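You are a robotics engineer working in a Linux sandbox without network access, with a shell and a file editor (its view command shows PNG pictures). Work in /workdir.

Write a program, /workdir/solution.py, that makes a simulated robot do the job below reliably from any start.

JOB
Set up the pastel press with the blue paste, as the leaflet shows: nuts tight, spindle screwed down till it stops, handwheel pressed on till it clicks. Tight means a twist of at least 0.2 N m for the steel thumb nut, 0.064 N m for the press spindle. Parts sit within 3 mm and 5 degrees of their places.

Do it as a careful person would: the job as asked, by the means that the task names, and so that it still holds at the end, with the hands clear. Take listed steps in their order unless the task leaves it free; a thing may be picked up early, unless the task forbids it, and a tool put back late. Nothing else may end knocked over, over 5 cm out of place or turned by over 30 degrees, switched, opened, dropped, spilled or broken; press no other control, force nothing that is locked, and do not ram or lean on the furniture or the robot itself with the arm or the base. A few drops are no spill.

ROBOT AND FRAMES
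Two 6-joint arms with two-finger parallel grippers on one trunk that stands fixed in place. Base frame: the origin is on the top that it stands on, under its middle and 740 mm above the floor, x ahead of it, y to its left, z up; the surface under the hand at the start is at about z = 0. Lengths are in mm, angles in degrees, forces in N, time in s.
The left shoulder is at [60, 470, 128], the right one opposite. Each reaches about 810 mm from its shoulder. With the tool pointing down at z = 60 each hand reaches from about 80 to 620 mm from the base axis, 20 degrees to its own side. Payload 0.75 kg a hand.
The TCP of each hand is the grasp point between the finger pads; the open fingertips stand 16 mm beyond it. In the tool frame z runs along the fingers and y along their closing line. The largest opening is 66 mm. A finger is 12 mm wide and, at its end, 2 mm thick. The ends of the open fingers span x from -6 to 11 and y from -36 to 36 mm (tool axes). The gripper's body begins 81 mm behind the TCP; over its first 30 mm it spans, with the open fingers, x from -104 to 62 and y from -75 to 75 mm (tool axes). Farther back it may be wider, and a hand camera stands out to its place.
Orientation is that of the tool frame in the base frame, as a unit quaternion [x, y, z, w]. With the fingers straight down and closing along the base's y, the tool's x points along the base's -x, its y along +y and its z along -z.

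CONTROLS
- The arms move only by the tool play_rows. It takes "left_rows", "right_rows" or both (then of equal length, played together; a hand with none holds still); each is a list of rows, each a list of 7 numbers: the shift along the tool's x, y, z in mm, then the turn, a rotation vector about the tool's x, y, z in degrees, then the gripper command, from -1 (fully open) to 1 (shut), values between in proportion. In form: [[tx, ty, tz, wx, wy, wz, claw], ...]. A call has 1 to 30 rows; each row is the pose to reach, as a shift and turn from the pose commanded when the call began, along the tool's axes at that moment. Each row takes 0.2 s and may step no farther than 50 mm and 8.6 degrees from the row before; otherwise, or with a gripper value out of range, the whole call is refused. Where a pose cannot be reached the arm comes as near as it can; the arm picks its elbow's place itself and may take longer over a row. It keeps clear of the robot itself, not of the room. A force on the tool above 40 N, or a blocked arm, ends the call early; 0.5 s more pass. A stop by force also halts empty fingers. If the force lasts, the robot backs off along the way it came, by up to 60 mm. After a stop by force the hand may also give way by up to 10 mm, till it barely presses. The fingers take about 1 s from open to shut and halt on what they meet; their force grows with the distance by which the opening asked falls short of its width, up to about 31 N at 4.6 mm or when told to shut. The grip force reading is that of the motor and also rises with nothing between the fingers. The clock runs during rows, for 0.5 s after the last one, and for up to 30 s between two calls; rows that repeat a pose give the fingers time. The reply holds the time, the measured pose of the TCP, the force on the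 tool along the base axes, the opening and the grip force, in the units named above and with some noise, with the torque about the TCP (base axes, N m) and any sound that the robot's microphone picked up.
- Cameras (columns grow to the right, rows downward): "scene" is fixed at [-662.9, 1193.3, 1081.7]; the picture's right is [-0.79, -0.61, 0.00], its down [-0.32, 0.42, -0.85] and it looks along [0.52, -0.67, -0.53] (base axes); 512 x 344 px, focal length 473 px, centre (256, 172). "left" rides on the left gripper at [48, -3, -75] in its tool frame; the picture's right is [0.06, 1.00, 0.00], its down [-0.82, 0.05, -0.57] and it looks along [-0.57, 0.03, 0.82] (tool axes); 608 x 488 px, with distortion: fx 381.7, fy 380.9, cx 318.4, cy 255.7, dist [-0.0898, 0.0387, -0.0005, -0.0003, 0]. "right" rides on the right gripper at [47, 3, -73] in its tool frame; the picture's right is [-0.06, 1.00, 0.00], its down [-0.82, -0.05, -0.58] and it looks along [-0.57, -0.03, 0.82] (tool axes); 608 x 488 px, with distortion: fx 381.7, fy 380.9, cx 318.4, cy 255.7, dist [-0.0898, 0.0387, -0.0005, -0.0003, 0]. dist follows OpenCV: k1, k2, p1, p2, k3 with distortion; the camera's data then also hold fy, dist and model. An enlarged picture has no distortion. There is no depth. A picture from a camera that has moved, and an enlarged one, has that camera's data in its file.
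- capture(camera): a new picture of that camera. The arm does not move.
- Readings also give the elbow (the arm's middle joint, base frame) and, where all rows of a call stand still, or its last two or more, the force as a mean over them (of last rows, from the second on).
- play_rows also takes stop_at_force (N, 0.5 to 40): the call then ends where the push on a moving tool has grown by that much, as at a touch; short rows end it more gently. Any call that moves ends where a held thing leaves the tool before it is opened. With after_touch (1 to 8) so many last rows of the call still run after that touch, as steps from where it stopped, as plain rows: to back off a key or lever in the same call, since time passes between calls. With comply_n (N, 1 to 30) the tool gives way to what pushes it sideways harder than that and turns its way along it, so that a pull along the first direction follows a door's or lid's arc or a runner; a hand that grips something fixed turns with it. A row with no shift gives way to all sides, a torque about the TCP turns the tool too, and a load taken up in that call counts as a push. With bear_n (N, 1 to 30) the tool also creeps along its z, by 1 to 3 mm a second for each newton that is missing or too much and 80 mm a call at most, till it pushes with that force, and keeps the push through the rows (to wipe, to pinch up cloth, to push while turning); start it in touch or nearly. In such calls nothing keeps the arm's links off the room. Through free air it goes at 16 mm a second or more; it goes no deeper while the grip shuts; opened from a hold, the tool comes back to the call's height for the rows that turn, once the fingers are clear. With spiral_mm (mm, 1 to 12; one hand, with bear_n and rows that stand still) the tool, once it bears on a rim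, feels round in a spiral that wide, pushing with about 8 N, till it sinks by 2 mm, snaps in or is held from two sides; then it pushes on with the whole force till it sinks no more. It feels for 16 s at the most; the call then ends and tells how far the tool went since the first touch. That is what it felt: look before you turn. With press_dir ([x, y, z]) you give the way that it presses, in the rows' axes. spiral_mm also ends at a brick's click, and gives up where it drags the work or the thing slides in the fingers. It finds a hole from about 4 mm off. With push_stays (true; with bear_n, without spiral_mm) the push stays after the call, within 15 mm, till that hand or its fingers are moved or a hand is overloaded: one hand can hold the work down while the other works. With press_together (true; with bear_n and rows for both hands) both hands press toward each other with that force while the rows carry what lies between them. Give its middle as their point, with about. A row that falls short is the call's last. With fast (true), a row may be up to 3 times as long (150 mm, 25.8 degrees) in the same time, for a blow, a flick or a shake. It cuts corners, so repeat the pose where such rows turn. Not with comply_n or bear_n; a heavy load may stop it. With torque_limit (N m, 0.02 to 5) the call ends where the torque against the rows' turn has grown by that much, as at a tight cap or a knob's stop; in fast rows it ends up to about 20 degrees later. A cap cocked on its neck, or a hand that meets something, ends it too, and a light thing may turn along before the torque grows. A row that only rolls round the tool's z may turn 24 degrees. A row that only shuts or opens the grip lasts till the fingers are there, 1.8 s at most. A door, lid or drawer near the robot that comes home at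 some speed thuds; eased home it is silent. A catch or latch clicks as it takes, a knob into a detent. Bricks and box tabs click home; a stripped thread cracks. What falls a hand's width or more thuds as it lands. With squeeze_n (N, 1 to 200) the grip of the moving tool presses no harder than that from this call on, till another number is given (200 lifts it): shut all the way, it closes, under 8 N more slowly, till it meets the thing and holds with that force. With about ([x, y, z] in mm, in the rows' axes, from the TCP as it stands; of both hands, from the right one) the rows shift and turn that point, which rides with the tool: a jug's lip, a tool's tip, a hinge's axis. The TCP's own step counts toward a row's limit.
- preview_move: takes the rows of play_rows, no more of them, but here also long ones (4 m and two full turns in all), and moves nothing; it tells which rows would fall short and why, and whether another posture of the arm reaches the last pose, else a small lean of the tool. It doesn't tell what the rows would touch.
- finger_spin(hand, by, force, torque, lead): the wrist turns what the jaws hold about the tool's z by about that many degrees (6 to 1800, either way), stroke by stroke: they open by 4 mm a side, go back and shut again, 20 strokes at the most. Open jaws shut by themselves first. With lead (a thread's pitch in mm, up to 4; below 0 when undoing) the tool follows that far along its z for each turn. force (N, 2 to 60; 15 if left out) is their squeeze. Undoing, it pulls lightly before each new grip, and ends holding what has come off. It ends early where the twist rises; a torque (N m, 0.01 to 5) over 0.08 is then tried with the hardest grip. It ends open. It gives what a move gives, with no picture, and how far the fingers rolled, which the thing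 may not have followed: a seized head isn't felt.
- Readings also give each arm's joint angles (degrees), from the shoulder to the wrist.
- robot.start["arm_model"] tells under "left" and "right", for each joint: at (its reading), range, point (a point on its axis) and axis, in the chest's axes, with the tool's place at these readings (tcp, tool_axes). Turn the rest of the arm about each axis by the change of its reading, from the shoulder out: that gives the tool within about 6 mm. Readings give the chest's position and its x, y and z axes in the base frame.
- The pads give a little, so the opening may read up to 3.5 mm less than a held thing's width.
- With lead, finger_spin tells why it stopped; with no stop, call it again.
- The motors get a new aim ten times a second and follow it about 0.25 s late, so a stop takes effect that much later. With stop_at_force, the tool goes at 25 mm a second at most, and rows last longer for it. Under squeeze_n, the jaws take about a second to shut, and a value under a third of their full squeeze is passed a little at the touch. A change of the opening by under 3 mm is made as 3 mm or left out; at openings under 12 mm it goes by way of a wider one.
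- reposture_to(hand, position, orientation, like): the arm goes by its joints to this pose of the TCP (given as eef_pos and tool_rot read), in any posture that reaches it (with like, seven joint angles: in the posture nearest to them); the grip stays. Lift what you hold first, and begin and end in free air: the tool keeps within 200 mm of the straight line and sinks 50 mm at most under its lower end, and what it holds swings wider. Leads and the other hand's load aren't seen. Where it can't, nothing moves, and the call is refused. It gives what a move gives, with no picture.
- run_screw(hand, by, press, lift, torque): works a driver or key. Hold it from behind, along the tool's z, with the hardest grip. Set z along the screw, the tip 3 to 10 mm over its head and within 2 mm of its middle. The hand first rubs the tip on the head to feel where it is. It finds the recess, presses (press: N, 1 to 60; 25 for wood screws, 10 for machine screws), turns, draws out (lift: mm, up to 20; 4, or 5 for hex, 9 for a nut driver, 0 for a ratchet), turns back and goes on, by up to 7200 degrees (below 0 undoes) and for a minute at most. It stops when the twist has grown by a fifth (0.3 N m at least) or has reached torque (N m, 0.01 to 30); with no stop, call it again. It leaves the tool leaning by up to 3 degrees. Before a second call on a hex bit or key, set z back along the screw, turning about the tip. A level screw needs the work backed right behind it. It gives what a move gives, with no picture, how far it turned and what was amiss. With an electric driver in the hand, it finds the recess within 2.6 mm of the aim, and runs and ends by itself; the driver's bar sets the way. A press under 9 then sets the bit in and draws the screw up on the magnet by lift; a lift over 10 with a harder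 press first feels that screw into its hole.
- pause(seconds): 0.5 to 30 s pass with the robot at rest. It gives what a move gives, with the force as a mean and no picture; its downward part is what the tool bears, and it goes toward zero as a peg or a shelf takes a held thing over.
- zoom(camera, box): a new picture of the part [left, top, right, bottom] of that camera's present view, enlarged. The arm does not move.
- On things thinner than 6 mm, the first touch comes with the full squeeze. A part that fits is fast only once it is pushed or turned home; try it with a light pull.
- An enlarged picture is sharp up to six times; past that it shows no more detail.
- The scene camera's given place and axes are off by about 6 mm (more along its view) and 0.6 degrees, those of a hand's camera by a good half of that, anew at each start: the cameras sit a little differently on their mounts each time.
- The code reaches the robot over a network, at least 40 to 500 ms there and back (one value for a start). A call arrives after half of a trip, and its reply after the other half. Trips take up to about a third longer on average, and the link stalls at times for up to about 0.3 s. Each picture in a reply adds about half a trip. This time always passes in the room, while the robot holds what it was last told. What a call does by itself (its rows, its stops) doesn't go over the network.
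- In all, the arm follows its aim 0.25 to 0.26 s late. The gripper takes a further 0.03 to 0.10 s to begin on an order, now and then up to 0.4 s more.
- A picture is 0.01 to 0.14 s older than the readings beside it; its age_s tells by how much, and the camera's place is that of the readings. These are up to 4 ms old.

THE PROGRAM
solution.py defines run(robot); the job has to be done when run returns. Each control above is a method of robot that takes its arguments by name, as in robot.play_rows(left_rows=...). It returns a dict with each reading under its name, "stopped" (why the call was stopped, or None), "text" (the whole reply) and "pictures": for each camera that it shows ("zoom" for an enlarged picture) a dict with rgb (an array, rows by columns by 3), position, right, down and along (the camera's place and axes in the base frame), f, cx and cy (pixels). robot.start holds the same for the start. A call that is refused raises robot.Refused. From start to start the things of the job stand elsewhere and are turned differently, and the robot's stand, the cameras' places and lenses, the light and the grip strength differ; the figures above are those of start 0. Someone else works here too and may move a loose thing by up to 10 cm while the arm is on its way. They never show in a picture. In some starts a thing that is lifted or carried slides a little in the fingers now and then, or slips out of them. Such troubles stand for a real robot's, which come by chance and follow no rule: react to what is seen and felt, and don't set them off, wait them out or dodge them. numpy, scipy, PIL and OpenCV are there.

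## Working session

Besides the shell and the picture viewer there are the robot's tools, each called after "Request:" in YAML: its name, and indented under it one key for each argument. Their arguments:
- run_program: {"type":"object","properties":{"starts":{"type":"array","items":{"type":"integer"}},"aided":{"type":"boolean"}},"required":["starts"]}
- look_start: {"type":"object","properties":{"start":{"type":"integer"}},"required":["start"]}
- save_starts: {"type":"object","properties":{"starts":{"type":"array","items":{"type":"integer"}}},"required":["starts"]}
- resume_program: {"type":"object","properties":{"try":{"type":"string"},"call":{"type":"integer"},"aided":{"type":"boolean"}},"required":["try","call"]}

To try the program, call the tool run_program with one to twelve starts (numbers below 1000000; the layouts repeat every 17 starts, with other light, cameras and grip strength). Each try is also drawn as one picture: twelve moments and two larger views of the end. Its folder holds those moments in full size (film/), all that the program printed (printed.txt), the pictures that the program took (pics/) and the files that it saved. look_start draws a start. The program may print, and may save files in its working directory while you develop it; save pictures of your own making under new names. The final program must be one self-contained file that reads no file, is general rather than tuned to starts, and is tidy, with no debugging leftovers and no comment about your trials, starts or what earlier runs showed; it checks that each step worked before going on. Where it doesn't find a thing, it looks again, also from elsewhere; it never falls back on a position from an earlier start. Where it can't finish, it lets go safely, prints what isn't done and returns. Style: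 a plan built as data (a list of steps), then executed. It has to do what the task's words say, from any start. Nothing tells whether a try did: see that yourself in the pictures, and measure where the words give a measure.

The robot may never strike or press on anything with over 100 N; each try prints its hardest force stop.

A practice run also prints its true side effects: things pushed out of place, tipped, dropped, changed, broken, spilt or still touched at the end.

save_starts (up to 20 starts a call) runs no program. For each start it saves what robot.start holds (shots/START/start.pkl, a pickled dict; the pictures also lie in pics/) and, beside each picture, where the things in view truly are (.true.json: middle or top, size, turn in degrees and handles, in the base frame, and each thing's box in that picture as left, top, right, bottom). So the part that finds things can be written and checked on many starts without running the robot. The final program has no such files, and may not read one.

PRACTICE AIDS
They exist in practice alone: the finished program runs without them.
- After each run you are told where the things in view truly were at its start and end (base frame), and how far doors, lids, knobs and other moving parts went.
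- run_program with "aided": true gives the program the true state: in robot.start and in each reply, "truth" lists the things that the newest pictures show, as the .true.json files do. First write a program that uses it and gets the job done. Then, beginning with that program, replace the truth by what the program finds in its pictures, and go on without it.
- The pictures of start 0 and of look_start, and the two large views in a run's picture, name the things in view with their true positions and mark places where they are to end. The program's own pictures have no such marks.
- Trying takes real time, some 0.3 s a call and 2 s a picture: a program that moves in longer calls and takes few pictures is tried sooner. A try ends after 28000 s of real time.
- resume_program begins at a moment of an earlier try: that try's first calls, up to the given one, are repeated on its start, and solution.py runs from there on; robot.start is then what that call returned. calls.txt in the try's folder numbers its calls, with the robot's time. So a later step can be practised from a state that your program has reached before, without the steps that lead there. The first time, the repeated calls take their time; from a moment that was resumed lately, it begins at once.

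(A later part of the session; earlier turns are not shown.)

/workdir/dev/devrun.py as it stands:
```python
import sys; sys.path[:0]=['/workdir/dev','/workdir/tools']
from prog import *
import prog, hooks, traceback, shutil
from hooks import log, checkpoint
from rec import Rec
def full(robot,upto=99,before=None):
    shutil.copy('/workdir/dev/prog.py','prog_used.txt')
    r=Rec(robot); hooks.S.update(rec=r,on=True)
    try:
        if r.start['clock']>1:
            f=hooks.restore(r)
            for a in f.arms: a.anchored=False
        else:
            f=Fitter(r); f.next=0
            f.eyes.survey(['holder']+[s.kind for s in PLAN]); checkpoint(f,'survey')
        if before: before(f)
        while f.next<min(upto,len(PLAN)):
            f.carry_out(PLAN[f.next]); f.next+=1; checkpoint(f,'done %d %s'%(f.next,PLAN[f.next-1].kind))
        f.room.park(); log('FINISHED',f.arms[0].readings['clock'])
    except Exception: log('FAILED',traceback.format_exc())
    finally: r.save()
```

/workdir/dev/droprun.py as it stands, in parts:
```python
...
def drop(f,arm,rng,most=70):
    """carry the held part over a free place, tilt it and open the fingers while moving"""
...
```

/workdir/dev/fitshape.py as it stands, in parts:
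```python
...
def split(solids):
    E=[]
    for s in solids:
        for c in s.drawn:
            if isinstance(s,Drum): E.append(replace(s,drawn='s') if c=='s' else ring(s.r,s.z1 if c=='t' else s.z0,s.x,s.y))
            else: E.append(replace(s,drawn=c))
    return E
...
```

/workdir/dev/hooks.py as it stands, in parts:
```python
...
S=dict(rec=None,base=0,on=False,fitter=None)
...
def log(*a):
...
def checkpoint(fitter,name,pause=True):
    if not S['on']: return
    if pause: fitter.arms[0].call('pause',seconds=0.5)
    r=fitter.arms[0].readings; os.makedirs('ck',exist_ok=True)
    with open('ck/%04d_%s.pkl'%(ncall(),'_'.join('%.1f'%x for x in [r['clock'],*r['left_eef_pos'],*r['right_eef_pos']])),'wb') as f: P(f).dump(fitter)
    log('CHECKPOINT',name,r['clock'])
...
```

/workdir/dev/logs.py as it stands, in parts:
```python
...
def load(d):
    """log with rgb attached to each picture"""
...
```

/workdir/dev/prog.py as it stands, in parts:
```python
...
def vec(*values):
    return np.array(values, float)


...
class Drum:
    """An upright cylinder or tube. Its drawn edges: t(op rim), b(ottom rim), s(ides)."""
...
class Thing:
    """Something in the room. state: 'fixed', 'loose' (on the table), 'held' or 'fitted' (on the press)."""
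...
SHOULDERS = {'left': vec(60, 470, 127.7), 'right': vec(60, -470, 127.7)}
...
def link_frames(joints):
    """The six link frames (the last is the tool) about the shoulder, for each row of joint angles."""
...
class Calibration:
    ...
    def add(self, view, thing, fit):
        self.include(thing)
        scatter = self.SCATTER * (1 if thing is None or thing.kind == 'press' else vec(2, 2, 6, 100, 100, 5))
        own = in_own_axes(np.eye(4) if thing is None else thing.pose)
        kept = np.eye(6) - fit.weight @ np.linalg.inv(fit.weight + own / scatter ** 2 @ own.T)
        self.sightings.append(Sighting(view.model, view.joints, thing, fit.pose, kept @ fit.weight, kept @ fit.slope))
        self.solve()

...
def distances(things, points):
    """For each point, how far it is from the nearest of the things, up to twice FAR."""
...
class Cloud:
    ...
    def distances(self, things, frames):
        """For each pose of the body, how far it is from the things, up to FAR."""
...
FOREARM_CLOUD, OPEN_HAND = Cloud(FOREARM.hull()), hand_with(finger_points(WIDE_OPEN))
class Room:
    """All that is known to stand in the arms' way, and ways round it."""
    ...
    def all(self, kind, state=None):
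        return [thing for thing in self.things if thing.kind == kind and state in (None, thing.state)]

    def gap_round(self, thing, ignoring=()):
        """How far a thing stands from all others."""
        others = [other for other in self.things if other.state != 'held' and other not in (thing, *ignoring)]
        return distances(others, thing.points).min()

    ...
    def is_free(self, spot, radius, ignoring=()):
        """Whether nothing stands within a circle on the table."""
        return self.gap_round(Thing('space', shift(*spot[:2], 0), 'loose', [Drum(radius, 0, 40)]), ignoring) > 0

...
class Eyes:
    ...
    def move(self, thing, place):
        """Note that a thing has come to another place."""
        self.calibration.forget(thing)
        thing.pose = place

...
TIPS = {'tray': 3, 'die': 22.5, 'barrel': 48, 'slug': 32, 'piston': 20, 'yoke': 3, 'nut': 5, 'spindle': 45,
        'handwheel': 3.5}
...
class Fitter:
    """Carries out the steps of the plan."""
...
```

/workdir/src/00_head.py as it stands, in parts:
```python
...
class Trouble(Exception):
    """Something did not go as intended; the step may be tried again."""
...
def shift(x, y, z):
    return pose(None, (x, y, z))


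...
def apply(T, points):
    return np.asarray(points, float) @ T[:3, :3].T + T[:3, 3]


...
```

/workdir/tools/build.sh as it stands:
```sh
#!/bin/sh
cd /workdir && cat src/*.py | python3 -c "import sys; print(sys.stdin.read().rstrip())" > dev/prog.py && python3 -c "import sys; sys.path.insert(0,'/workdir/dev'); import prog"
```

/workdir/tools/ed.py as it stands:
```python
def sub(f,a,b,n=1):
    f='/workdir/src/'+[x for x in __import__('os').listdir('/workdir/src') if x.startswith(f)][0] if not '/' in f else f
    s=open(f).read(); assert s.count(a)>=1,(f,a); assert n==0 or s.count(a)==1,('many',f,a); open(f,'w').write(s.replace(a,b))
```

```bash
cd /workdir && python3 - <<'P'
import sys; sys.path.insert(0,'tools')
from ed import sub
sub('55','''    def is_free(self, spot, radius, ignoring=()):
        """Whether nothing stands within a circle on the table."""
        return self.gap_round(Thing('space', shift(*spot[:2], 0), 'loose', [Drum(radius, 0, 40)]), ignoring) > 0
''','''    def gap_round_circle(self, spot, radius, ignoring=()):
        return self.gap_round(Thing('circle', shift(*spot[:2], 0), 'loose', [Drum(radius, 0, 40)]), ignoring)
''')
sub('70','''all(self.room.is_free(spot, reach, (thing,)) for reach in (radius / 2, radius, radius + 25))''','''self.room.gap_round_circle(spot, radius, (thing,)) > 25''')
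sub('60','''        return [thing for thing, _ in sorted(places, key=lambda entry: -entry[1]) if self.room.is_free(thing.at, 6)]''','''        places.sort(key=lambda entry: -entry[1])
        return [thing for thing, _ in places if self.room.gap_round_circle(thing.at, 6) > 0]''')
P
sh tools/build.sh; grep -H "would meet" runs/*/log.txt | cut -c1-220; cat > tmp/t21.py <<'P'
import sys; sys.path.insert(0,'/workdir/dev')
from corpus import *
room=Room([]); mast=room.things[-1:]; foot=room.things[-2:-1]
def cl(side,j):
    fr=shift(*SHOULDERS[side])@link_frames(j)
    return [round(float(c.distances(t,fr[:,l])[0])) for t in (mast,foot) for c,l in((OPEN_HAND,5),(FOREARM_CLOUD,2))]
print(cl('right',vec(95.9,39.1,67.7,-41.3,78.3,101.9)))
fr=(shift(*SHOULDERS['right'])@link_frames(vec(95.9,39.1,67.7,-41.3,78.3,101.9)))[0]; print(fr[:,:3,3]); print(fr[5])
out=[]
for p in sorted(glob.glob('/workdir/runs/0[23]*/log.pkl')):
    for i,(n,kw,r) in enumerate(pickle.load(open(p,'rb'))):
        for side in('left','right'):
            if side+'_rows' in kw:
                j=np.delete(r[side+'_joint angles'],2)*(vec(-1,1,1,-1,1,-1) if side=='left' else 1)
                fr=(shift(*SHOULDERS[side])@link_frames(j))[0]
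                d=[round(float(distances(t,apply(fr[l],c.points)).min())) for t in (mast,foot) for c,l in((OPEN_HAND,5),(FOREARM_CLOUD,2))]
                if min(d)<60 or 'meet' in r['text']: out.append((min(d),p.split('/')[-2],i,side,d,fr[5,:3,3].round(),'meet' in r['text']))
seen=set()
for o in sorted(out,key=lambda o:o[0]):
    if (o[1],o[2]//15) not in seen or o[-1]: print(o)
    seen.add((o[1],o[2]//15))
P
python3 tmp/t21.py | head -60
```

```text
[9, -3, 22, 40]
[[  60.   -470.    127.7 ]
 [  60.   -470.    127.7 ]
 [  35.79 -235.77  323.03]
 [  16.11  -45.32  265.23]
 [   6.27   49.91  236.33]
 [ 134.9    59.49   84.13]]
[[ -0.76  -0.08   0.64 134.9 ]
 [ -0.06   1.     0.05  59.49]
 [ -0.65  -0.    -0.76  84.13]
 [  0.     0.     0.     1.  ]]
(-4, '031_start8', 118, 'right', [7, -4, 18, 80], array([137.,  59.,  77.]), True)
(-3, '031_start8', 113, 'right', [9, -3, 22, 80], array([135.,  59.,  84.]), True)
(0, '031_start8', 120, 'right', [9, 0, 38, 80], array([133.,  57., 107.]), False)
(16, '028_start0', 155, 'left', [58, 16, 80, 80], array([ 211., -107.,  115.]), False)
(21, '031_start6', 379, 'left', [38, 80, 21, 80], array([117., -60.,  21.]), False)
(22, '031_start23', 363, 'left', [39, 80, 22, 80], array([117., -61.,  22.]), False)
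(24, '031_start6', 373, 'left', [43, 80, 24, 80], array([118., -61.,  37.]), False)
(25, '031_start23', 359, 'left', [44, 80, 25, 80], array([118., -62.,  37.]), False)
(28, '028_start0', 85, 'left', [43, 50, 28, 80], array([ 151., -102.,   38.]), False)
(28, '028_start0', 91, 'left', [43, 49, 28, 80], array([ 150., -103.,   38.]), False)
(28, '031_start15', 125, 'left', [28, 80, 47, 80], array([ 44., 139.,  38.]), False)
(28, '031_start17', 79, 'left', [28, 80, 80, 80], array([163.,  36., 131.]), False)
(30, '028_start0', 184, 'left', [70, 30, 80, 80], array([ 213., -106.,  163.]), False)
(31, '029_start11', 487, 'left', [31, 80, 80, 80], array([ 11.,  51., 241.]), False)
(31, '031_start17', 166, 'left', [66, 31, 60, 80], array([ 215., -105.,  160.]), False)
(32, '031_start17', 114, 'right', [41, 35, 32, 80], array([136.,  58., 106.]), False)
(32, '031_start20', 112, 'left', [34, 58, 32, 80], array([101., 132.,  83.]), False)
(32, '032_start10', 187, 'left', [32, 70, 58, 80], array([ 63.,  12., 160.]), False)
(33, '032_start4', 74, 'right', [33, 67, 80, 80], array([  36., -121.,  215.]), False)
(34, '029_start11', 532, 'left', [34, 63, 80, 80], array([ 65.,  93., 214.]), False)
(34, '031_start15', 374, 'left', [36, 34, 80, 80], array([ 59.,  73., 220.]), False)
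(35, '028_start5', 181, 'left', [35, 80, 80, 80], array([ 15.,  51., 244.]), False)
(36, '029_start11', 467, 'left', [36, 64, 80, 80], array([ 67.,  94., 212.]), False)
(36, '031_start17', 121, 'right', [42, 36, 52, 59], array([177., 107.,  41.]), False)
(36, '031_start8', 328, 'right', [46, 80, 36, 80], array([  76., -103.,   34.]), False)
(36, '031_start8', 330, 'right', [44, 80, 36, 80], array([  77., -102.,   25.]), False)
(36, '032_start4', 78, 'right', [36, 56, 37, 80], array([  63., -110.,   93.]), False)
(38, '028_start0', 105, 'left', [50, 72, 38, 80], array([ 153., -103.,   44.]), False)
(40, '031_start7', 159, 'right', [40, 40, 80, 80], array([204., -43., 167.]), False)
(41, '028_start7', 148, 'right', [65, 41, 80, 80], array([229.,  85., 101.]), False)
(41, '031_start7', 148, 'right', [65, 41, 80, 80], array([229.,  84., 101.]), False)
(41, '031_start8', 91, 'left', [41, 80, 80, 80], array([164.,  48., 111.]), False)
(41, '032_start2', 90, 'left', [41, 80, 41, 80], array([ 14., 115., 113.]), False)
(42, '031_start15', 711, 'left', [42, 80, 80, 80], array([ 32.,  33., 240.]), False)
(42, '031_start8', 80, 'left', [42, 80, 55, 80], array([147.,  60.,  36.]), False)
(43, '028_start10', 78, 'left', [59, 79, 43, 80], array([ 154., -102.,   31.]), False)
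(43, '032_start0', 78, 'right', [43, 69, 60, 80], array([ 109., -202.,  136.]), False)
(44, '028_start0', 148, 'left', [80, 44, 80, 80], array([ 249., -106.,   99.]), False)
(44, '028_start10', 24, 'left', [51, 44, 80, 80], array([ 89., -69., 278.]), False)
(44, '031_start15', 518, 'left', [44, 80, 80, 80], array([ 22.,  79., 248.]), False)
(45, '028_start8', 57, 'right', [45, 46, 80, 80], array([ 88.,  22., 275.]), False)
(45, '028_start9', 122, 'left', [45, 80, 49, 80], array([224.,  27., 125.]), False)
(45, '032_start5', 185, 'right', [47, 45, 80, 78], array([ 169., -222.,  122.]), False)
(46, '032_start12', 92, 'left', [46, 80, 50, 80], array([ 76.,  58., 114.]), False)
(46, '032_start14', 211, 'right', [46, 80, 50, 80], array([ 62.,  80., 121.]), False)
(47, '028_start8', 80, 'left', [47, 80, 55, 80], array([152.,  59.,  34.]), False)
(48, '031_start13', 74, 'left', [57, 80, 48, 80], array([ 82., 171.,  19.]), False)
(48, '031_start13', 75, 'left', [57, 80, 48, 80], array([ 82., 171.,  19.]), False)
(48, '031_start15', 106, 'left', [67, 80, 48, 80], array([152.,   1.,  27.]), False)
```

```bash
cd /workdir && python3 - <<'P'
import sys; sys.path.insert(0,'tools')
from ed import sub
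sub('55','[Drum(28, 0, 600)]','[Drum(40, 0, 600)]')
P
sh tools/build.sh; cat tmp/t9.py; (OMP_NUM_THREADS=1 python3 tmp/t9.py 0 7 8 > tmp/o1.txt 2>&1 & OMP_NUM_THREADS=1 python3 tmp/t9.py 10 15 6 > tmp/o2.txt 2>&1; wait); cat tmp/o1.txt tmp/o2.txt | cut -c1-150
```

```text
import sys; sys.path.insert(0,'dev')
from world import *
import prog
class A(Arm):
    joints=property(lambda s:s.q); opening=property(lambda s:s.w)
for k in map(int,sys.argv[1:]):
    arms,room=world(k); pl=Planner(room); out=[]; t0=time.time()
    for a in arms: a.__class__=A; a.q=REST; a.w=66
    d=lambda m:'--' if m.arm is None else '%s%d c%d'%(m.arm.side[0],round(180-tilt(m.hold))*np.sign(m.hold[0,2]),m.cost)
    for st in PLAN:
        c=room.all(st.kind,'loose'); P=room.all('press')[0].pose
        m,th=min(((pl.best_move(th,holds(st.kind),partial(pl.on_press,step=st)),th) for th in c),key=lambda e:e[0].cost)
        out.append(' '+st.kind[:3]+':'+d(m))
        if m.arm is None:
            fin=partial(pl.on_press,step=st); m=pl.aside(th,partial(pl.best_move,th,holds(st.kind)),fin); out.append('>'+d(m)+str(m.end[:2,3] if m.arm else ''))
        th.pose,th.state=P@shift(*st.release)@st.seat,'fitted'
        if 'slide_home' in st.actions: out.append('/'+d(pl.best_move(th,holds('tray',44)+holds('tray',-44),partial(pl.on_table,place=raised(P@st.seat,1.5)))))
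        if 'screw_down' in st.actions: s=pl.best_stroke(th,st); out.append('/--' if s.arm is None else '/%s%d:%d'%(s.arm.side[0],round(180-tilt(s.grasp)),s.angle))
        if 'press_home' in st.actions: out.append('/'+d(pl.best_push(th)))
        th.pose=P@st.seat
    print(k,PRESS[k],''.join(out),'%.1fs'%(time.time()-t0))
0 (260, -100)  tra:l20 c24/r0 c41 die:l-58 c42 bar:l58 c60 slu:r-10 c5 pis:r-10 c17 yok:r10 c7 nut:r0 c1/r0:320 nut:r0 c3/r0:270 spi:r0 c1/r0:260 han:
7 (260, -150)  tra:r0 c31/r0 c42 die:r0 c20 bar:r-58 c49 slu:r-32 c22 pis:l-58 c44 yok:r0 c1 nut:r0 c1/r0:320 nut:r32 c18/r0:320 spi:r0 c1/r0:320 han:
8 (260, 50)  tra:l0 c6/r0 c39 die:l0 c20 bar:l0 c1 slu:l0 c0 pis:l0 c1 yok:r-20 c20 nut:r0 c5/l0:260 nut:l-20 c11/l0:320 spi:r-20 c12/l0:260 han:r-20 
10 (260, -100)  tra:l20 c23/r0 c41 die:l-58 c42 bar:r10 c15 slu:r0 c0 pis:r-32 c20 yok:r0 c1 nut:r0 c1/r0:320 nut:r32 c18/r0:270 spi:r0 c0/r0:260 han:
15 (260, 0)  tra:l0 c5/l0 c40 die:l0 c20 bar:r0 c0 slu:l0 c1 pis:l0 c1 yok:r-10 c12 nut:r-10 c5/r0:260 nut:r32 c22/l0:260 spi:r-10 c6/l10:160 han:r-10
6 (360, 100)  tra:l0 c6/l0 c40 die:l0 c20 bar:l10 c13 slu:l20 c19 pis:l0 c1 yok:r-45 c28 nut:l-10 c6/l10:170 nut:l0 c0/l0:310 spi:r45 c27/l0:260 han:l
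```

```bash
cd /workdir && cat >> dev/droprun.py <<'P'
def inject(f,chance=0.5):
    rec=hooks.S['rec']; rec.cap=1300; rng=np.random.default_rng(int(abs(rec.start['left_eef_pos'][0])*10))
    todo={k for k in TIPS if k!='tray' and rng.random()<chance+0.25*(k in('barrel','spindle','nut','die'))}; log('TO DROP',todo)
    orig=Fitter.pick_up
    def pick_up(self,move,thing):
        orig(self,move,thing)
        if thing.kind in todo:
            todo.remove(thing.kind); drop(self,move.arm,rng); log('DROPPED',thing.kind); checkpoint(self,'dropped '+thing.kind)
            raise Trouble('dropped on purpose')
    Fitter.pick_up=pick_up
P
cat > solution.py <<'P'
import sys; sys.path.insert(0,'/workdir/dev')
from droprun import full, inject
def run(robot): full(robot,before=inject)
P
```

```text
(no output)
```

Request:
run_program:
  starts: [0,1,2,3,4,5,10,11,12,14,15,29]
  aided: true

```text
start 0: the program ran to its end; ended at 1824 s after 775 calls; force stops 0; side effects: none; picture: runs/033_start0/film.png
truly, at the start (base frame, mm): catch tray middle [188.0, 314.0, 8.0], turned 79.0 degrees; brass die middle [184.0, 103.0, 16.0], turned -112.0 degrees; steel barrel middle [279.0, 412.0, 35.0], turned 102.0 degrees; blue paste slug middle [280.0, 66.0, 23.0], turned 157.0 degrees; white piston middle [340.0, -91.0, 16.0], turned 156.0 degrees; red yoke middle [230.0, -422.0, 11.0], turned -2.0 degrees; steel thumb nut middle [258.0, -247.0, 8.0], turned -92.0 degrees; press spindle middle [30.0, -256.0, 37.0], turned 87.0 degrees; black handwheel middle [273.0, -543.0, 9.0], turned -156.0 degrees; press leaflet middle [509.0, 95.0, 133.0], turned -96.0 degrees
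truly, at the end (base frame, mm): catch tray middle [235.0, -99.0, 16.0], turned -90.0 degrees; brass die middle [261.0, -101.0, 54.0], turned -160.0 degrees; steel barrel middle [261.0, -101.0, 93.0], turned -135.0 degrees; blue paste slug middle [263.0, -102.0, 93.0], turned -155.0 degrees; white piston middle [262.0, -101.0, 132.0], turned 96.0 degrees; red yoke middle [261.0, -101.0, 167.0], turned -90.0 degrees; steel thumb nut middle [260.0, -42.0, 177.0], turned 92.0 degrees; press spindle middle [261.0, -101.0, 186.0], turned -52.0 degrees; black handwheel middle [261.0, -101.0, 219.0], turned -108.0 degrees; yellow paste tub middle [600.0, -480.0, 40.0], turned -81.0 degrees; green paste tub middle [588.0, -595.0, 40.0], turned -95.0 degrees
While trying to set the barrel on the die: the barrel has left the fingers.
While trying to set the barrel on the die: the barrel has left the fingers.
While trying to put the blue paste in the barrel: dropped on purpose.
While trying to set the yoke on the posts: the yoke has swung in the fingers.
While trying to tighten the right thumb nut: dropped on purpose.
While trying to tighten the right thumb nut: the nut has left the fingers.
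While trying to screw the spindle down till it stops: dropped on purpose.

start 1: the program ran to its end; ended at 2055 s after 604 calls; force stops 0; side effects: none; picture: runs/033_start1/film.png
truly, at the start (base frame, mm): catch tray middle [369.0, 274.0, 8.0], turned -6.0 degrees; brass die middle [349.0, 76.0, 16.0], turned 42.0 degrees; steel barrel middle [223.0, 390.0, 35.0], turned 155.0 degrees; blue paste slug middle [261.0, 198.0, 23.0], turned 21.0 degrees; white piston middle [125.0, 202.0, 16.0], turned -70.0 degrees; red yoke middle [166.0, -222.0, 11.0], turned 14.0 degrees; steel thumb nut middle [373.0, -314.0, 8.0], turned 42.0 degrees; steel thumb nut middle [207.0, -383.0, 8.0], turned -99.0 degrees; press spindle middle [414.0, -99.0, 37.0], turned -129.0 degrees; black handwheel middle [415.0, -184.0, 9.0], turned -95.0 degrees; press leaflet middle [611.0, 231.0, 133.0], turned -92.0 degrees
truly, at the end (base frame, mm): catch tray middle [285.0, -51.0, 16.0], turned 90.0 degrees; brass die middle [69.0, 3.0, 16.0], turned 40.0 degrees; blue paste slug middle [261.0, 198.0, 23.0], turned 21.0 degrees; white piston middle [125.0, 202.0, 16.0], turned -70.0 degrees; red yoke middle [166.0, -222.0, 11.0], turned 14.0 degrees; steel thumb nut middle [373.0, -314.0, 8.0], turned 42.0 degrees; steel thumb nut middle [207.0, -383.0, 8.0], turned -99.0 degrees; press spindle middle [414.0, -99.0, 37.0], turned -129.0 degrees; black handwheel middle [415.0, -184.0, 9.0], turned -95.0 degrees; press leaflet middle [611.0, 231.0, 133.0], turned -92.0 degrees
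While trying to set the die in the bridge: dropped on purpose.
While trying to set the die in the bridge: the die is not where it was.
While trying to set the die in the bridge: the die is out of reach.
While trying to set the die in the bridge: the die is out of reach.

start 2: the program ran to its end; ended at 3186 s after 1001 calls; force stops 0; side effects: none; picture: runs/033_start2/film.png
truly, at the start (base frame, mm): catch tray middle [360.0, 322.0, 8.0], turned -30.0 degrees; brass die middle [466.0, 108.0, 16.0], turned -26.0 degrees; steel barrel middle [227.0, 0.0, 35.0], turned -22.0 degrees; blue paste slug middle [452.0, -136.0, 23.0], turned -88.0 degrees; white piston middle [361.0, 123.0, 16.0], turned 162.0 degrees; red yoke middle [246.0, -367.0, 11.0], turned 146.0 degrees; steel thumb nut middle [276.0, -233.0, 8.0], turned -107.0 degrees; steel thumb nut middle [482.0, -278.0, 8.0], turned -170.0 degrees; press spindle middle [329.0, -241.0, 37.0], turned 157.0 degrees; black handwheel middle [62.0, -180.0, 9.0], turned 124.0 degrees; press leaflet middle [627.0, 181.0, 133.0], turned -86.0 degrees
truly, at the end (base frame, mm): catch tray middle [335.0, -99.0, 16.0], turned 89.0 degrees; brass die middle [359.0, -100.0, 54.0], turned -48.0 degrees; steel barrel middle [360.0, -100.0, 93.0], turned -70.0 degrees; white piston middle [361.0, -100.0, 132.0], turned 113.0 degrees; red yoke middle [359.0, -101.0, 167.0], turned 90.0 degrees; steel thumb nut middle [360.0, -158.0, 177.0], turned 16.0 degrees; steel thumb nut middle [360.0, -42.0, 177.0], turned -141.0 degrees; press spindle middle [293.0, -402.0, 12.0], turned -165.0 degrees; black handwheel middle [62.0, -180.0, 9.0], turned 124.0 degrees
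While trying to set the die in the bridge: the die was not gripped.
While trying to set the die in the bridge: dropped on purpose.
While trying to set the barrel on the die: dropped on purpose.
While trying to put the blue paste in the barrel: the slug is not where it was.
While trying to set the yoke on the posts: the yoke has left the fingers.
While trying to set the yoke on the posts: the yoke has left the fingers.
While trying to tighten the right thumb nut: dropped on purpose.
While trying to screw the spindle down till it stops: dropped on purpose.
While trying to screw the spindle down till it stops: the spindle is not where it was.
While trying to screw the spindle down till it stops: the spindle is not where it was.
While trying to screw the spindle down till it stops: the spindle is not where it was.

start 3: the program ran to its end; ended at 2949 s after 963 calls; force stops 0; side effects: none; picture: runs/033_start3/film.png
truly, at the start (base frame, mm): catch tray middle [137.0, 252.0, 8.0], turned -53.0 degrees; brass die middle [189.0, 129.0, 16.0], turned 46.0 degrees; steel barrel middle [287.0, 160.0, 35.0], turned -122.0 degrees; blue paste slug middle [409.0, 13.0, 23.0], turned 131.0 degrees; white piston middle [403.0, 175.0, 16.0], turned 123.0 degrees; red yoke middle [546.0, -236.0, 11.0], turned 61.0 degrees; steel thumb nut middle [422.0, -103.0, 8.0], turned 39.0 degrees; steel thumb nut middle [351.0, -339.0, 8.0], turned 120.0 degrees; press spindle middle [240.0, -235.0, 37.0], turned 68.0 degrees; press leaflet middle [604.0, 204.0, 133.0], turned -93.0 degrees
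truly, at the end (base frame, mm): catch tray middle [285.0, -51.0, 16.0], turned -90.0 degrees; brass die middle [198.0, -129.0, 16.0], turned -101.0 degrees; steel barrel middle [289.0, 158.0, 35.0], turned -124.0 degrees; white piston middle [403.0, 175.0, 16.0], turned 123.0 degrees; red yoke middle [546.0, -236.0, 11.0], turned 61.0 degrees; steel thumb nut middle [422.0, -103.0, 8.0], turned 39.0 degrees; steel thumb nut middle [351.0, -339.0, 8.0], turned 120.0 degrees; press spindle middle [240.0, -235.0, 37.0], turned 68.0 degrees; black handwheel middle [171.0, -293.0, 9.0], turned 6.0 degrees
While trying to set the die in the bridge: dropped on purpose.
While trying to set the die in the bridge: the die has left the fingers.
While trying to set the die in the bridge: the die has left the fingers.
While trying to set the die in the bridge: the die is out of reach.
While trying to set the die in the bridge: the die has left the fingers.
While trying to set the die in the bridge: the die is out of reach.
While trying to set the die in the bridge: the die is out of reach.
While trying to set the die in the bridge: the die is out of reach.
While trying to set the die in the bridge: the die has left the fingers.
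While trying to set the die in the bridge: the die is out of reach.

start 4: the program ran to its end; ended at 2011 s after 882 calls; force stops 0; side effects: none; picture: runs/033_start4/film.png
truly, at the start (base frame, mm): catch tray middle [240.0, 166.0, 8.0], turned -18.0 degrees; brass die middle [236.0, 337.0, 16.0], turned -177.0 degrees; steel barrel middle [141.0, 143.0, 35.0], turned -33.0 degrees; blue paste slug middle [379.0, 173.0, 23.0], turned 139.0 degrees; white piston middle [399.0, 51.0, 16.0], turned -165.0 degrees; red yoke middle [9.0, -234.0, 11.0], turned 54.0 degrees; steel thumb nut middle [407.0, -87.0, 8.0], turned -55.0 degrees; steel thumb nut middle [310.0, -423.0, 8.0], turned -100.0 degrees; press spindle middle [261.0, -235.0, 37.0], turned 139.0 degrees; black handwheel middle [159.0, -124.0, 9.0], turned 85.0 degrees; press leaflet middle [589.0, 295.0, 133.0], turned -94.0 degrees
truly, at the end (base frame, mm): catch tray middle [285.0, -51.0, 16.0], turned 90.0 degrees; brass die middle [309.0, -50.0, 54.0], turned -157.0 degrees; steel barrel middle [309.0, -50.0, 93.0], turned 153.0 degrees; white piston middle [309.0, -51.0, 132.0], turned -152.0 degrees; red yoke middle [310.0, -51.0, 167.0], turned 90.0 degrees; steel thumb nut middle [310.0, 8.0, 177.0], turned 150.0 degrees; steel thumb nut middle [310.0, -108.0, 177.0], turned -79.0 degrees; press spindle middle [310.0, -51.0, 186.0], turned -140.0 degrees; black handwheel middle [310.0, -51.0, 219.0], turned -130.0 degrees; press leaflet middle [589.0, 295.0, 133.0], turned -94.0 degrees
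While trying to set the die in the bridge: the die has left the fingers.
While trying to set the die in the bridge: dropped on purpose.
While trying to set the barrel on the die: dropped on purpose.
While trying to put the blue paste in the barrel: the slug is not where it was.
While trying to put the blue paste in the barrel: the slug has left the fingers.
While trying to put the blue paste in the barrel: the slug has left the fingers.
While trying to put the blue paste in the barrel: dropped on purpose.
While trying to set the piston on the paste: the piston has left the fingers.
While trying to set the yoke on the posts: the yoke has left the fingers.
While trying to tighten the right thumb nut: dropped on purpose.
While trying to screw the spindle down till it stops: dropped on purpose.
While trying to press the handwheel on till it clicks: the handwheel is not where it was.

start 5: the program ran to its end; ended at 548 s after 247 calls; force stops 0; side effects: none; picture: runs/033_start5/film.png
truly, at the start (base frame, mm): catch tray middle [210.0, 386.0, 8.0], turned -67.0 degrees; brass die middle [205.0, 285.0, 16.0], turned -6.0 degrees; steel barrel middle [468.0, -41.0, 35.0], turned 96.0 degrees; blue paste slug middle [442.0, 194.0, 23.0], turned -13.0 degrees; white piston middle [336.0, 170.0, 16.0], turned -69.0 degrees; red yoke middle [337.0, -279.0, 11.0], turned -146.0 degrees; steel thumb nut middle [425.0, 86.0, 8.0], turned -160.0 degrees; steel thumb nut middle [484.0, -101.0, 8.0], turned -179.0 degrees; press spindle middle [212.0, -230.0, 37.0], turned -154.0 degrees; black handwheel middle [175.0, -155.0, 9.0], turned -149.0 degrees; press leaflet middle [606.0, 293.0, 133.0], turned -92.0 degrees
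truly, at the end (base frame, mm): catch tray middle [285.0, -1.0, 16.0], turned 90.0 degrees; brass die middle [200.0, 406.0, 16.0], turned 139.0 degrees; steel barrel middle [468.0, -41.0, 35.0], turned 96.0 degrees; blue paste slug middle [442.0, 194.0, 23.0], turned -13.0 degrees; white piston middle [336.0, 170.0, 16.0], turned -69.0 degrees; red yoke middle [337.0, -279.0, 11.0], turned -146.0 degrees; steel thumb nut middle [425.0, 86.0, 8.0], turned -160.0 degrees; steel thumb nut middle [484.0, -101.0, 8.0], turned -179.0 degrees; press spindle middle [212.0, -230.0, 37.0], turned -154.0 degrees; black handwheel middle [175.0, -155.0, 9.0], turned -149.0 degrees; purple paste tub middle [650.0, -610.0, 40.0], turned -109.0 degrees; green paste tub middle [638.0, -495.0, 40.0], turned -95.0 degrees; yellow paste tub middle [650.0, -380.0, 40.0], turned -81.0 degrees; press leaflet middle [606.0, 293.0, 133.0], turned -92.0 degrees
While trying to set the die in the bridge: dropped on purpose.

start 10: the program ran to its end; ended at 1765 s after 674 calls; force stops 0; side effects: none; picture: runs/033_start10/film.png
truly, at the start (base frame, mm): catch tray middle [90.0, 292.0, 8.0], turned 175.0 degrees; brass die middle [278.0, 230.0, 16.0], turned -3.0 degrees; steel barrel middle [290.0, 61.0, 35.0], turned -2.0 degrees; blue paste slug middle [349.0, -10.0, 23.0], turned 78.0 degrees; white piston middle [280.0, 132.0, 16.0], turned -120.0 degrees; red yoke middle [433.0, -305.0, 11.0], turned 31.0 degrees; steel thumb nut middle [104.0, -326.0, 8.0], turned -23.0 degrees; steel thumb nut middle [96.0, -252.0, 8.0], turned -68.0 degrees; press spindle middle [367.0, -74.0, 37.0], turned -100.0 degrees; black handwheel middle [371.0, -169.0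, 9.0], turned 91.0 degrees; press leaflet middle [531.0, 222.0, 133.0], turned -94.0 degrees
truly, at the end (base frame, mm): catch tray middle [235.0, -99.0, 16.0], turned 89.0 degrees; brass die middle [260.0, -101.0, 54.0], turned -30.0 degrees; steel barrel middle [261.0, -101.0, 93.0], turned -93.0 degrees; white piston middle [260.0, -100.0, 132.0], turned 106.0 degrees; red yoke middle [260.0, -100.0, 167.0], turned -91.0 degrees; steel thumb nut middle [260.0, -158.0, 177.0], turned -124.0 degrees; steel thumb nut middle [260.0, -42.0, 177.0], turned 18.0 degrees; press spindle middle [335.0, -58.0, 11.0], turned -137.0 degrees; black handwheel middle [371.0, -169.0, 9.0], turned 91.0 degrees; press leaflet middle [532.0, 222.0, 133.0], turned -94.0 degrees
While trying to set the die in the bridge: dropped on purpose.
While trying to set the barrel on the die: dropped on purpose.
While trying to set the barrel on the die: the barrel has swung in the fingers.
While trying to put the blue paste in the barrel: dropped on purpose.
While trying to set the piston on the paste: dropped on purpose.
While trying to set the yoke on the posts: dropped on purpose.
While trying to tighten the right thumb nut: dropped on purpose.
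While trying to tighten the left thumb nut: the nut is not where it was.
While trying to screw the spindle down till it stops: dropped on purpose.
While trying to screw the spindle down till it stops: the spindle is out of reach.
While trying to screw the spindle down till it stops: the spindle is out of reach.
While trying to screw the spindle down till it stops: the spindle is out of reach.
While trying to screw the spindle down till it stops: the spindle is out of reach.
While trying to screw the spindle down till it stops: the spindle is out of reach.
While trying to screw the spindle down till it stops: the spindle is out of reach.
While trying to screw the spindle down till it stops: the spindle is out of reach.
While trying to screw the spindle down till it stops: the spindle is out of reach.
While trying to screw the spindle down till it stops: the spindle is out of reach.

start 11: the program ran to its end; ended at 1814 s after 782 calls; force stops 0; side effects: none; picture: runs/033_start11/film.png
truly, at the start (base frame, mm): catch tray middle [143.0, 285.0, 8.0], turned -104.0 degrees; brass die middle [485.0, 110.0, 16.0], turned 21.0 degrees; steel barrel middle [484.0, -24.0, 35.0], turned -55.0 degrees; blue paste slug middle [382.0, 214.0, 23.0], turned 153.0 degrees; white piston middle [269.0, 198.0, 16.0], turned 119.0 degrees; red yoke middle [308.0, -377.0, 11.0], turned 35.0 degrees; steel thumb nut middle [207.0, -256.0, 8.0], turned 15.0 degrees; steel thumb nut middle [249.0, -110.0, 8.0], turned 171.0 degrees; press spindle middle [170.0, -35.0, 37.0], turned 47.0 degrees; black handwheel middle [387.0, -126.0, 9.0], turned -123.0 degrees; press leaflet middle [580.0, 380.0, 133.0], turned -83.0 degrees
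truly, at the end (base frame, mm): catch tray middle [285.0, 51.0, 16.0], turned -90.0 degrees; steel barrel middle [310.0, 51.0, 93.0], turned 164.0 degrees; white piston middle [309.0, 50.0, 132.0], turned 175.0 degrees; red yoke middle [310.0, 49.0, 167.0], turned -90.0 degrees; steel thumb nut middle [310.0, -8.0, 177.0], turned -7.0 degrees; steel thumb nut middle [310.0, 108.0, 177.0], turned 151.0 degrees; black handwheel middle [310.0, 49.0, 219.0], turned -104.0 degrees; press leaflet middle [580.0, 380.0, 133.0], turned -83.0 degrees
While trying to set the barrel on the die: dropped on purpose.
While trying to set the barrel on the die: the barrel has swung in the fingers.
While trying to put the blue paste in the barrel: dropped on purpose.
While trying to set the piston on the paste: dropped on purpose.
While trying to screw the spindle down till it stops: dropped on purpose.
While trying to screw the spindle down till it stops: the spindle is not where it was.
While trying to press the handwheel on till it clicks: dropped on purpose.
While trying to press the handwheel on till it clicks: the handwheel has left the fingers.
While trying to press the handwheel on till it clicks: the handwheel has left the fingers.

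start 12: the program ran to its end; ended at 2021 s after 729 calls; force stops 0; side effects: paste tub2 tipped; paste tub0 was pushed out of place; paste tub2 was pushed out of place; paste tub1 was pushed out of place; picture: runs/033_start12/film.png
truly, at the start (base frame, mm): catch tray middle [227.0, 124.0, 8.0], turned -6.0 degrees; brass die middle [397.0, 206.0, 16.0], turned -100.0 degrees; steel barrel middle [93.0, 129.0, 35.0], turned -90.0 degrees; blue paste slug middle [455.0, 323.0, 23.0], turned 11.0 degrees; white piston middle [514.0, 113.0, 16.0], turned -40.0 degrees; red yoke middle [499.0, -57.0, 11.0], turned 107.0 degrees; steel thumb nut middle [408.0, -146.0, 8.0], turned -14.0 degrees; steel thumb nut middle [175.0, -294.0, 8.0], turned -26.0 degrees; press spindle middle [229.0, -111.0, 37.0], turned 104.0 degrees; black handwheel middle [426.0, -287.0, 9.0], turned -116.0 degrees; press leaflet middle [634.0, 391.0, 133.0], turned -91.0 degrees
truly, at the end (base frame, mm): catch tray middle [335.0, 2.0, 16.0], turned 90.0 degrees; steel barrel middle [359.0, 1.0, 93.0], turned 90.0 degrees; white piston middle [358.0, 2.0, 132.0], turned -8.0 degrees; red yoke middle [359.0, 1.0, 167.0], turned -90.0 degrees; steel thumb nut middle [785.0, -8.0, 12.0], turned -147.0 degrees; steel thumb nut middle [360.0, -58.0, 177.0], turned -78.0 degrees; press spindle middle [229.0, -111.0, 37.0], turned 104.0 degrees; black handwheel middle [426.0, -287.0, 9.0], turned -116.0 degrees
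While trying to set the piston on the paste: dropped on purpose.
While trying to set the yoke on the posts: dropped on purpose.
While trying to tighten the right thumb nut: dropped on purpose.

start 14: the program ran to its end; ended at 916 s after 310 calls; force stops 0; side effects: none; picture: runs/033_start14/film.png
truly, at the start (base frame, mm): catch tray middle [293.0, 88.0, 8.0], turned 80.0 degrees; brass die middle [183.0, 30.0, 16.0], turned 151.0 degrees; steel barrel middle [402.0, 318.0, 35.0], turned -8.0 degrees; blue paste slug middle [421.0, 167.0, 23.0], turned -92.0 degrees; white piston middle [288.0, 233.0, 16.0], turned -126.0 degrees; red yoke middle [546.0, -136.0, 11.0], turned 115.0 degrees; steel thumb nut middle [587.0, -328.0, 8.0], turned 39.0 degrees; black handwheel middle [433.0, -421.0, 9.0], turned -143.0 degrees; press leaflet middle [596.0, 322.0, 133.0], turned -89.0 degrees
truly, at the end (base frame, mm): catch tray middle [335.0, -99.0, 16.0], turned 90.0 degrees; brass die middle [360.0, -101.0, 54.0], turned -174.0 degrees; steel barrel middle [360.0, -100.0, 93.0], turned 62.0 degrees; white piston middle [360.0, -100.0, 132.0], turned -31.0 degrees; red yoke middle [496.0, -61.0, 11.0], turned 118.0 degrees; steel thumb nut middle [587.0, -328.0, 8.0], turned 39.0 degrees; steel thumb nut middle [444.0, -284.0, 8.0], turned 178.0 degrees; press spindle middle [184.0, -102.0, 37.0], turned -157.0 degrees; black handwheel middle [433.0, -421.0, 9.0], turned -143.0 degrees; press leaflet middle [596.0, 322.0, 133.0], turned -89.0 degrees
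While trying to set the barrel on the die: dropped on purpose.
While trying to put the blue paste in the barrel: the slug has left the fingers.
While trying to set the yoke on the posts: dropped on purpose.
While trying to set the yoke on the posts: the yoke is out of reach.
While trying to set the yoke on the posts: the yoke is out of reach.
While trying to set the yoke on the posts: the yoke is out of reach.
While trying to set the yoke on the posts: the yoke is out of reach.
While trying to set the yoke on the posts: the yoke is out of reach.
While trying to set the yoke on the posts: the yoke is out of reach.
While trying to set the yoke on the posts: the yoke is out of reach.
While trying to set the yoke on the posts: the yoke is out of reach.
While trying to set the yoke on the posts: the yoke is out of reach.

start 15: the program ran to its end; ended at 2408 s after 902 calls; force stops 0; side effects: paste tub1 tipped; press nut0 on the floor; paste tub1 was pushed out of place; paste tub0 was pushed out of place; paste tub2 was pushed out of place; picture: runs/033_start15/film.png
truly, at the start (base frame, mm): catch tray middle [231.0, 272.0, 8.0], turned -133.0 degrees; brass die middle [37.0, 135.0, 16.0], turned -142.0 degrees; steel barrel middle [384.0, -100.0, 35.0], turned -129.0 degrees; blue paste slug middle [248.0, 372.0, 23.0], turned 174.0 degrees; white piston middle [277.0, 167.0, 16.0], turned 177.0 degrees; red yoke middle [290.0, -278.0, 11.0], turned 74.0 degrees; steel thumb nut middle [147.0, 118.0, 8.0], turned 71.0 degrees; steel thumb nut middle [105.0, -346.0, 8.0], turned 80.0 degrees; press spindle middle [488.0, -285.0, 37.0], turned 105.0 degrees; black handwheel middle [389.0, -233.0, 9.0], turned -45.0 degrees; press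 leaflet middle [513.0, 405.0, 133.0], turned -85.0 degrees
truly, at the end (base frame, mm): steel barrel middle [260.0, -1.0, 93.0], turned -121.0 degrees; white piston middle [260.0, -1.0, 132.0], turned 164.0 degrees; red yoke middle [260.0, -1.0, 167.0], turned 90.0 degrees; steel thumb nut middle [260.0, -58.0, 177.0], turned 172.0 degrees; press spindle middle [440.0, -309.0, 12.0], turned -92.0 degrees; black handwheel middle [389.0, -233.0, 9.0], turned -45.0 degrees; yellow paste tub middle [515.0, -300.0, 40.0], turned 13.0 degrees; green paste tub middle [629.0, -465.0, 37.0], turned -117.0 degrees
While trying to set the barrel on the die: dropped on purpose.
While trying to set the yoke on the posts: dropped on purpose.
While trying to tighten the right thumb nut: dropped on purpose.
While trying to tighten the left thumb nut: the nut is not where it was.

start 29: the program ran to its end; ended at 2366 s after 818 calls; force stops 0; side effects: paste tub0 tipped; paste tub1 tipped; paste tub1 was pushed out of place; paste tub0 was pushed out of place; picture: runs/033_start29/film.png
truly, at the start (base frame, mm): catch tray middle [228.0, 124.0, 8.0], turned -6.0 degrees; brass die middle [397.0, 206.0, 16.0], turned -100.0 degrees; steel barrel middle [93.0, 129.0, 35.0], turned -90.0 degrees; blue paste slug middle [455.0, 323.0, 23.0], turned 11.0 degrees; white piston middle [514.0, 112.0, 16.0], turned -40.0 degrees; red yoke middle [499.0, -57.0, 11.0], turned 107.0 degrees; steel thumb nut middle [408.0, -146.0, 8.0], turned -14.0 degrees; steel thumb nut middle [175.0, -294.0, 8.0], turned -26.0 degrees; press spindle middle [229.0, -111.0, 37.0], turned 104.0 degrees
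truly, at the end (base frame, mm): catch tray middle [335.0, 1.0, 16.0], turned 90.0 degrees; steel barrel middle [359.0, 1.0, 93.0], turned 165.0 degrees; white piston middle [358.0, 1.0, 132.0], turned 93.0 degrees; red yoke middle [360.0, -1.0, 167.0], turned 90.0 degrees; steel thumb nut middle [762.0, 40.0, 14.0], turned 31.0 degrees; steel thumb nut middle [360.0, -58.0, 177.0], turned 20.0 degrees; press spindle middle [229.0, -111.0, 37.0], turned 104.0 degrees; black handwheel middle [426.0, -287.0, 9.0], turned -116.0 degrees; press leaflet middle [634.0, 391.0, 133.0], turned -91.0 degrees; yellow paste tub middle [743.0, -251.0, 38.0], turned 14.0 degrees
While trying to set the die in the bridge: dropped on purpose.
While trying to set the die in the bridge: the die has swung in the fingers.
While trying to set the barrel on the die: dropped on purpose.
While trying to put the blue paste in the barrel: dropped on purpose.
While trying to set the piston on the paste: dropped on purpose.
While trying to set the yoke on the posts: dropped on purpose.
While trying to tighten the right thumb nut: dropped on purpose.
While trying to tighten the right thumb nut: the nut has left the fingers.
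While trying to tighten the left thumb nut: the nut is not where it was.
While trying to tighten the left thumb nut: the nut is not where it was.
While trying to tighten the left thumb nut: the nut is out of reach.
While trying to tighten the left thumb nut: the nut is out of reach.
While trying to tighten the left thumb nut: the nut is out of reach.
While trying to tighten the left thumb nut: the nut is out of reach.
While trying to tighten the left thumb nut: the nut is out of reach.
While trying to tighten the left thumb nut: the nut is out of reach.
While trying to tighten the left thumb nut: the nut is out of reach.
While trying to tighten the left thumb nut: the nut is out of reach.
```

```bash
cd /workdir; cat tools/lg.sh; for s in 1 5 3; do echo "=== $s"; grep -E "examine|TROUBLE|DROPPED|FAILED|GRIP|RELAY|Error|Impasse" runs/033_start$s/log.txt | cut -c1-130 | awk 'NR<=26'; done
```

```text
#!/bin/sh
# lg.sh RUN from to [exclude-regex]
awk -v a=$2 -v b=$3 '{n=substr($1,2)+0; if($1 ~ /^\[/){on=(n>=a&&n<=b)}; if(on)print}' /workdir/runs/$1/log.txt | grep -Ev "${4:-route}" | sed 's/np.int32//g; s/  */ /g; s/\[ /[/g; s/ \]/]/g' | cut -c1-${W:-200}
=== 1
[66] GRIP tray left cost 6.0 lean 0.0 [367.49 271.82   0.  ]
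[95] GRIP tray left cost 39.86 lean 0.0 [234.32 -52.6    8.  ]
[117] GRIP die left cost 38.97 lean 58.0 [346.06  74.51   0.  ]
[130] DROPPED die
[131] TROUBLE dropped on purpose
[140] examine die [382.85 177.76   0.  ] 0.87 574 179.88 [384.95 176.53  31.64]
[140] RELAY 132.2 [335.02 147.16  22.54] tilt 179.88 -> 80.0
[140] GRIP die left cost 132.2 lean 138.12 [384.95 176.53  31.64]
[167] examine die [294.87  91.89   0.  ] 0.88 559 179.61 [294.    89.92  31.68]
[167] RELAY 131.64 [335.76 146.51  22.53] tilt 179.61 -> 80.0
[167] GRIP die left cost 131.64 lean 137.61 [294.    89.92  31.68]
[172] TROUBLE the die is not where it was
[181] examine die [243.7  130.09   0.  ] 0.88 560 179.76 [244.67 128.69  31.38]
[181] RELAY 115.87 [150.22  30.13  22.11] tilt 179.76 -> 80.0
[181] GRIP die right cost 115.87 lean 137.76 [244.67 128.69  31.38]
[212] examine die [132.56 102.35   0.  ] 0.89 591 179.89 [133.78 101.27  31.22]
[212] RELAY 112.74 [134.03  56.31  22.48] tilt 179.89 -> 80.0
[212] GRIP die left cost 112.74 lean 137.89 [133.78 101.27  31.22]
[239] examine die [179.29   3.38   0.  ] 0.85 563 179.63 [180.67   1.54  31.31]
[239] RELAY 127.44 [133.74  56.03  22.49] tilt 179.63 -> 80.0
[239] GRIP die left cost 127.44 lean 138.37 [180.67   1.54  31.31]
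[266] examine die [178.43  -1.63   0.  ] 0.89 583 179.46 [180.23  -1.53  31.33]
[266] RELAY 127.07 [133.51  55.78  22.15] tilt 179.46 -> 80.0
[266] GRIP die left cost 127.07 lean 138.54 [180.23  -1.53  31.33]
[286] TROUBLE the die is out of reach
[295] examine die [180.6   3.1   0. ] 0.82 555 179.63 [182.11   1.27  31.16]
=== 5
[66] GRIP tray left cost 20.48 lean 20.0 [208.65 387.63   0.  ]
[97] GRIP tray left cost 40.38 lean 0.0 [242.41  -0.16   8.  ]
[117] GRIP die left cost 20.68 lean 0.0 [203.99 285.97   0.  ]
[130] DROPPED die
[131] TROUBLE dropped on purpose
[179] examine die [ 622.5 -392.5    0. ] 0.24 582 176.69 [ 641.29 -387.37   33.6 ]
[179] examine die [ 622.5 -392.5    0. ] 0.24 582 176.69 [ 641.29 -387.37   33.6 ]
[247] FAILED Traceback (most recent call last):
    raise Impasse(f'no {kind} is to be seen')
prog.Impasse: no die is to be seen
=== 3
[66] GRIP tray left cost 6.56 lean 0.0 [134.11 253.48   0.  ]
[96] GRIP tray left cost 39.94 lean 0.0 [236.18 -50.38   8.  ]
[117] GRIP die left cost 39.25 lean 58.0 [185.43 129.35   0.  ]
[129] DROPPED die
[130] TROUBLE dropped on purpose
[139] examine die [260.34 204.47   0.  ] 0.9 562 179.73 [260.52 204.46  32.3 ]
[139] RELAY 137.16 [192.94 195.48  22.34] tilt 179.73 -> 80.0
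[139] GRIP die left cost 137.16 lean 137.73 [260.52 204.46  32.3 ]
[169] examine die [182.06 136.36   0.  ] 0.85 544 179.94 [182.13 134.12  32.23]
[169] RELAY 138.01 [133.19 100.43  22.51] tilt 179.94 -> 80.0
[169] GRIP die left cost 138.01 lean 138.06 [182.13 134.12  32.23]
[196] examine die [190.64  59.39   0.  ] 0.9 593 179.67 [192.82  56.97  31.86]
[196] RELAY 113.68 [150.82  14.64  22.53] tilt 179.67 -> 80.0
[196] GRIP die left cost 113.68 lean 137.67 [192.82  56.97  31.86]
[226] examine die [116.12 -51.64   0.  ] 0.89 581 179.86 [117.   -51.18  32.03]
[226] RELAY 116.09 [130.7  -96.61  22.53] tilt 179.86 -> 80.0
[226] GRIP die right cost 116.09 lean 138.14 [117.   -51.18  32.03]
[237] TROUBLE the die has left the fingers
[248] examine die [ 129.46 -122.54    0.  ] 0.87 615 179.61 [ 131.02 -120.68   31.92]
[248] RELAY 113.85 [133.89 -56.17  22.24] tilt 179.61 -> 80.0
[248] GRIP die right cost 113.85 lean 137.61 [ 131.02 -120.68   31.92]
[275] examine die [187.27 -12.21   0.  ] 0.86 533 179.51 [188.87 -11.19  32.27]
[275] RELAY 136.42 [130.84 -96.91  22.48] tilt 179.51 -> 80.0
[275] GRIP die right cost 136.42 lean 137.51 [188.87 -11.19  32.27]
[302] examine die [187.07 -72.11   0.  ] 0.89 564 179.86 [185.9  -70.68  32.21]
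[302] RELAY 114.68 [ 129.75 -138.97   22.49] tilt 179.86 -> 80.0
```

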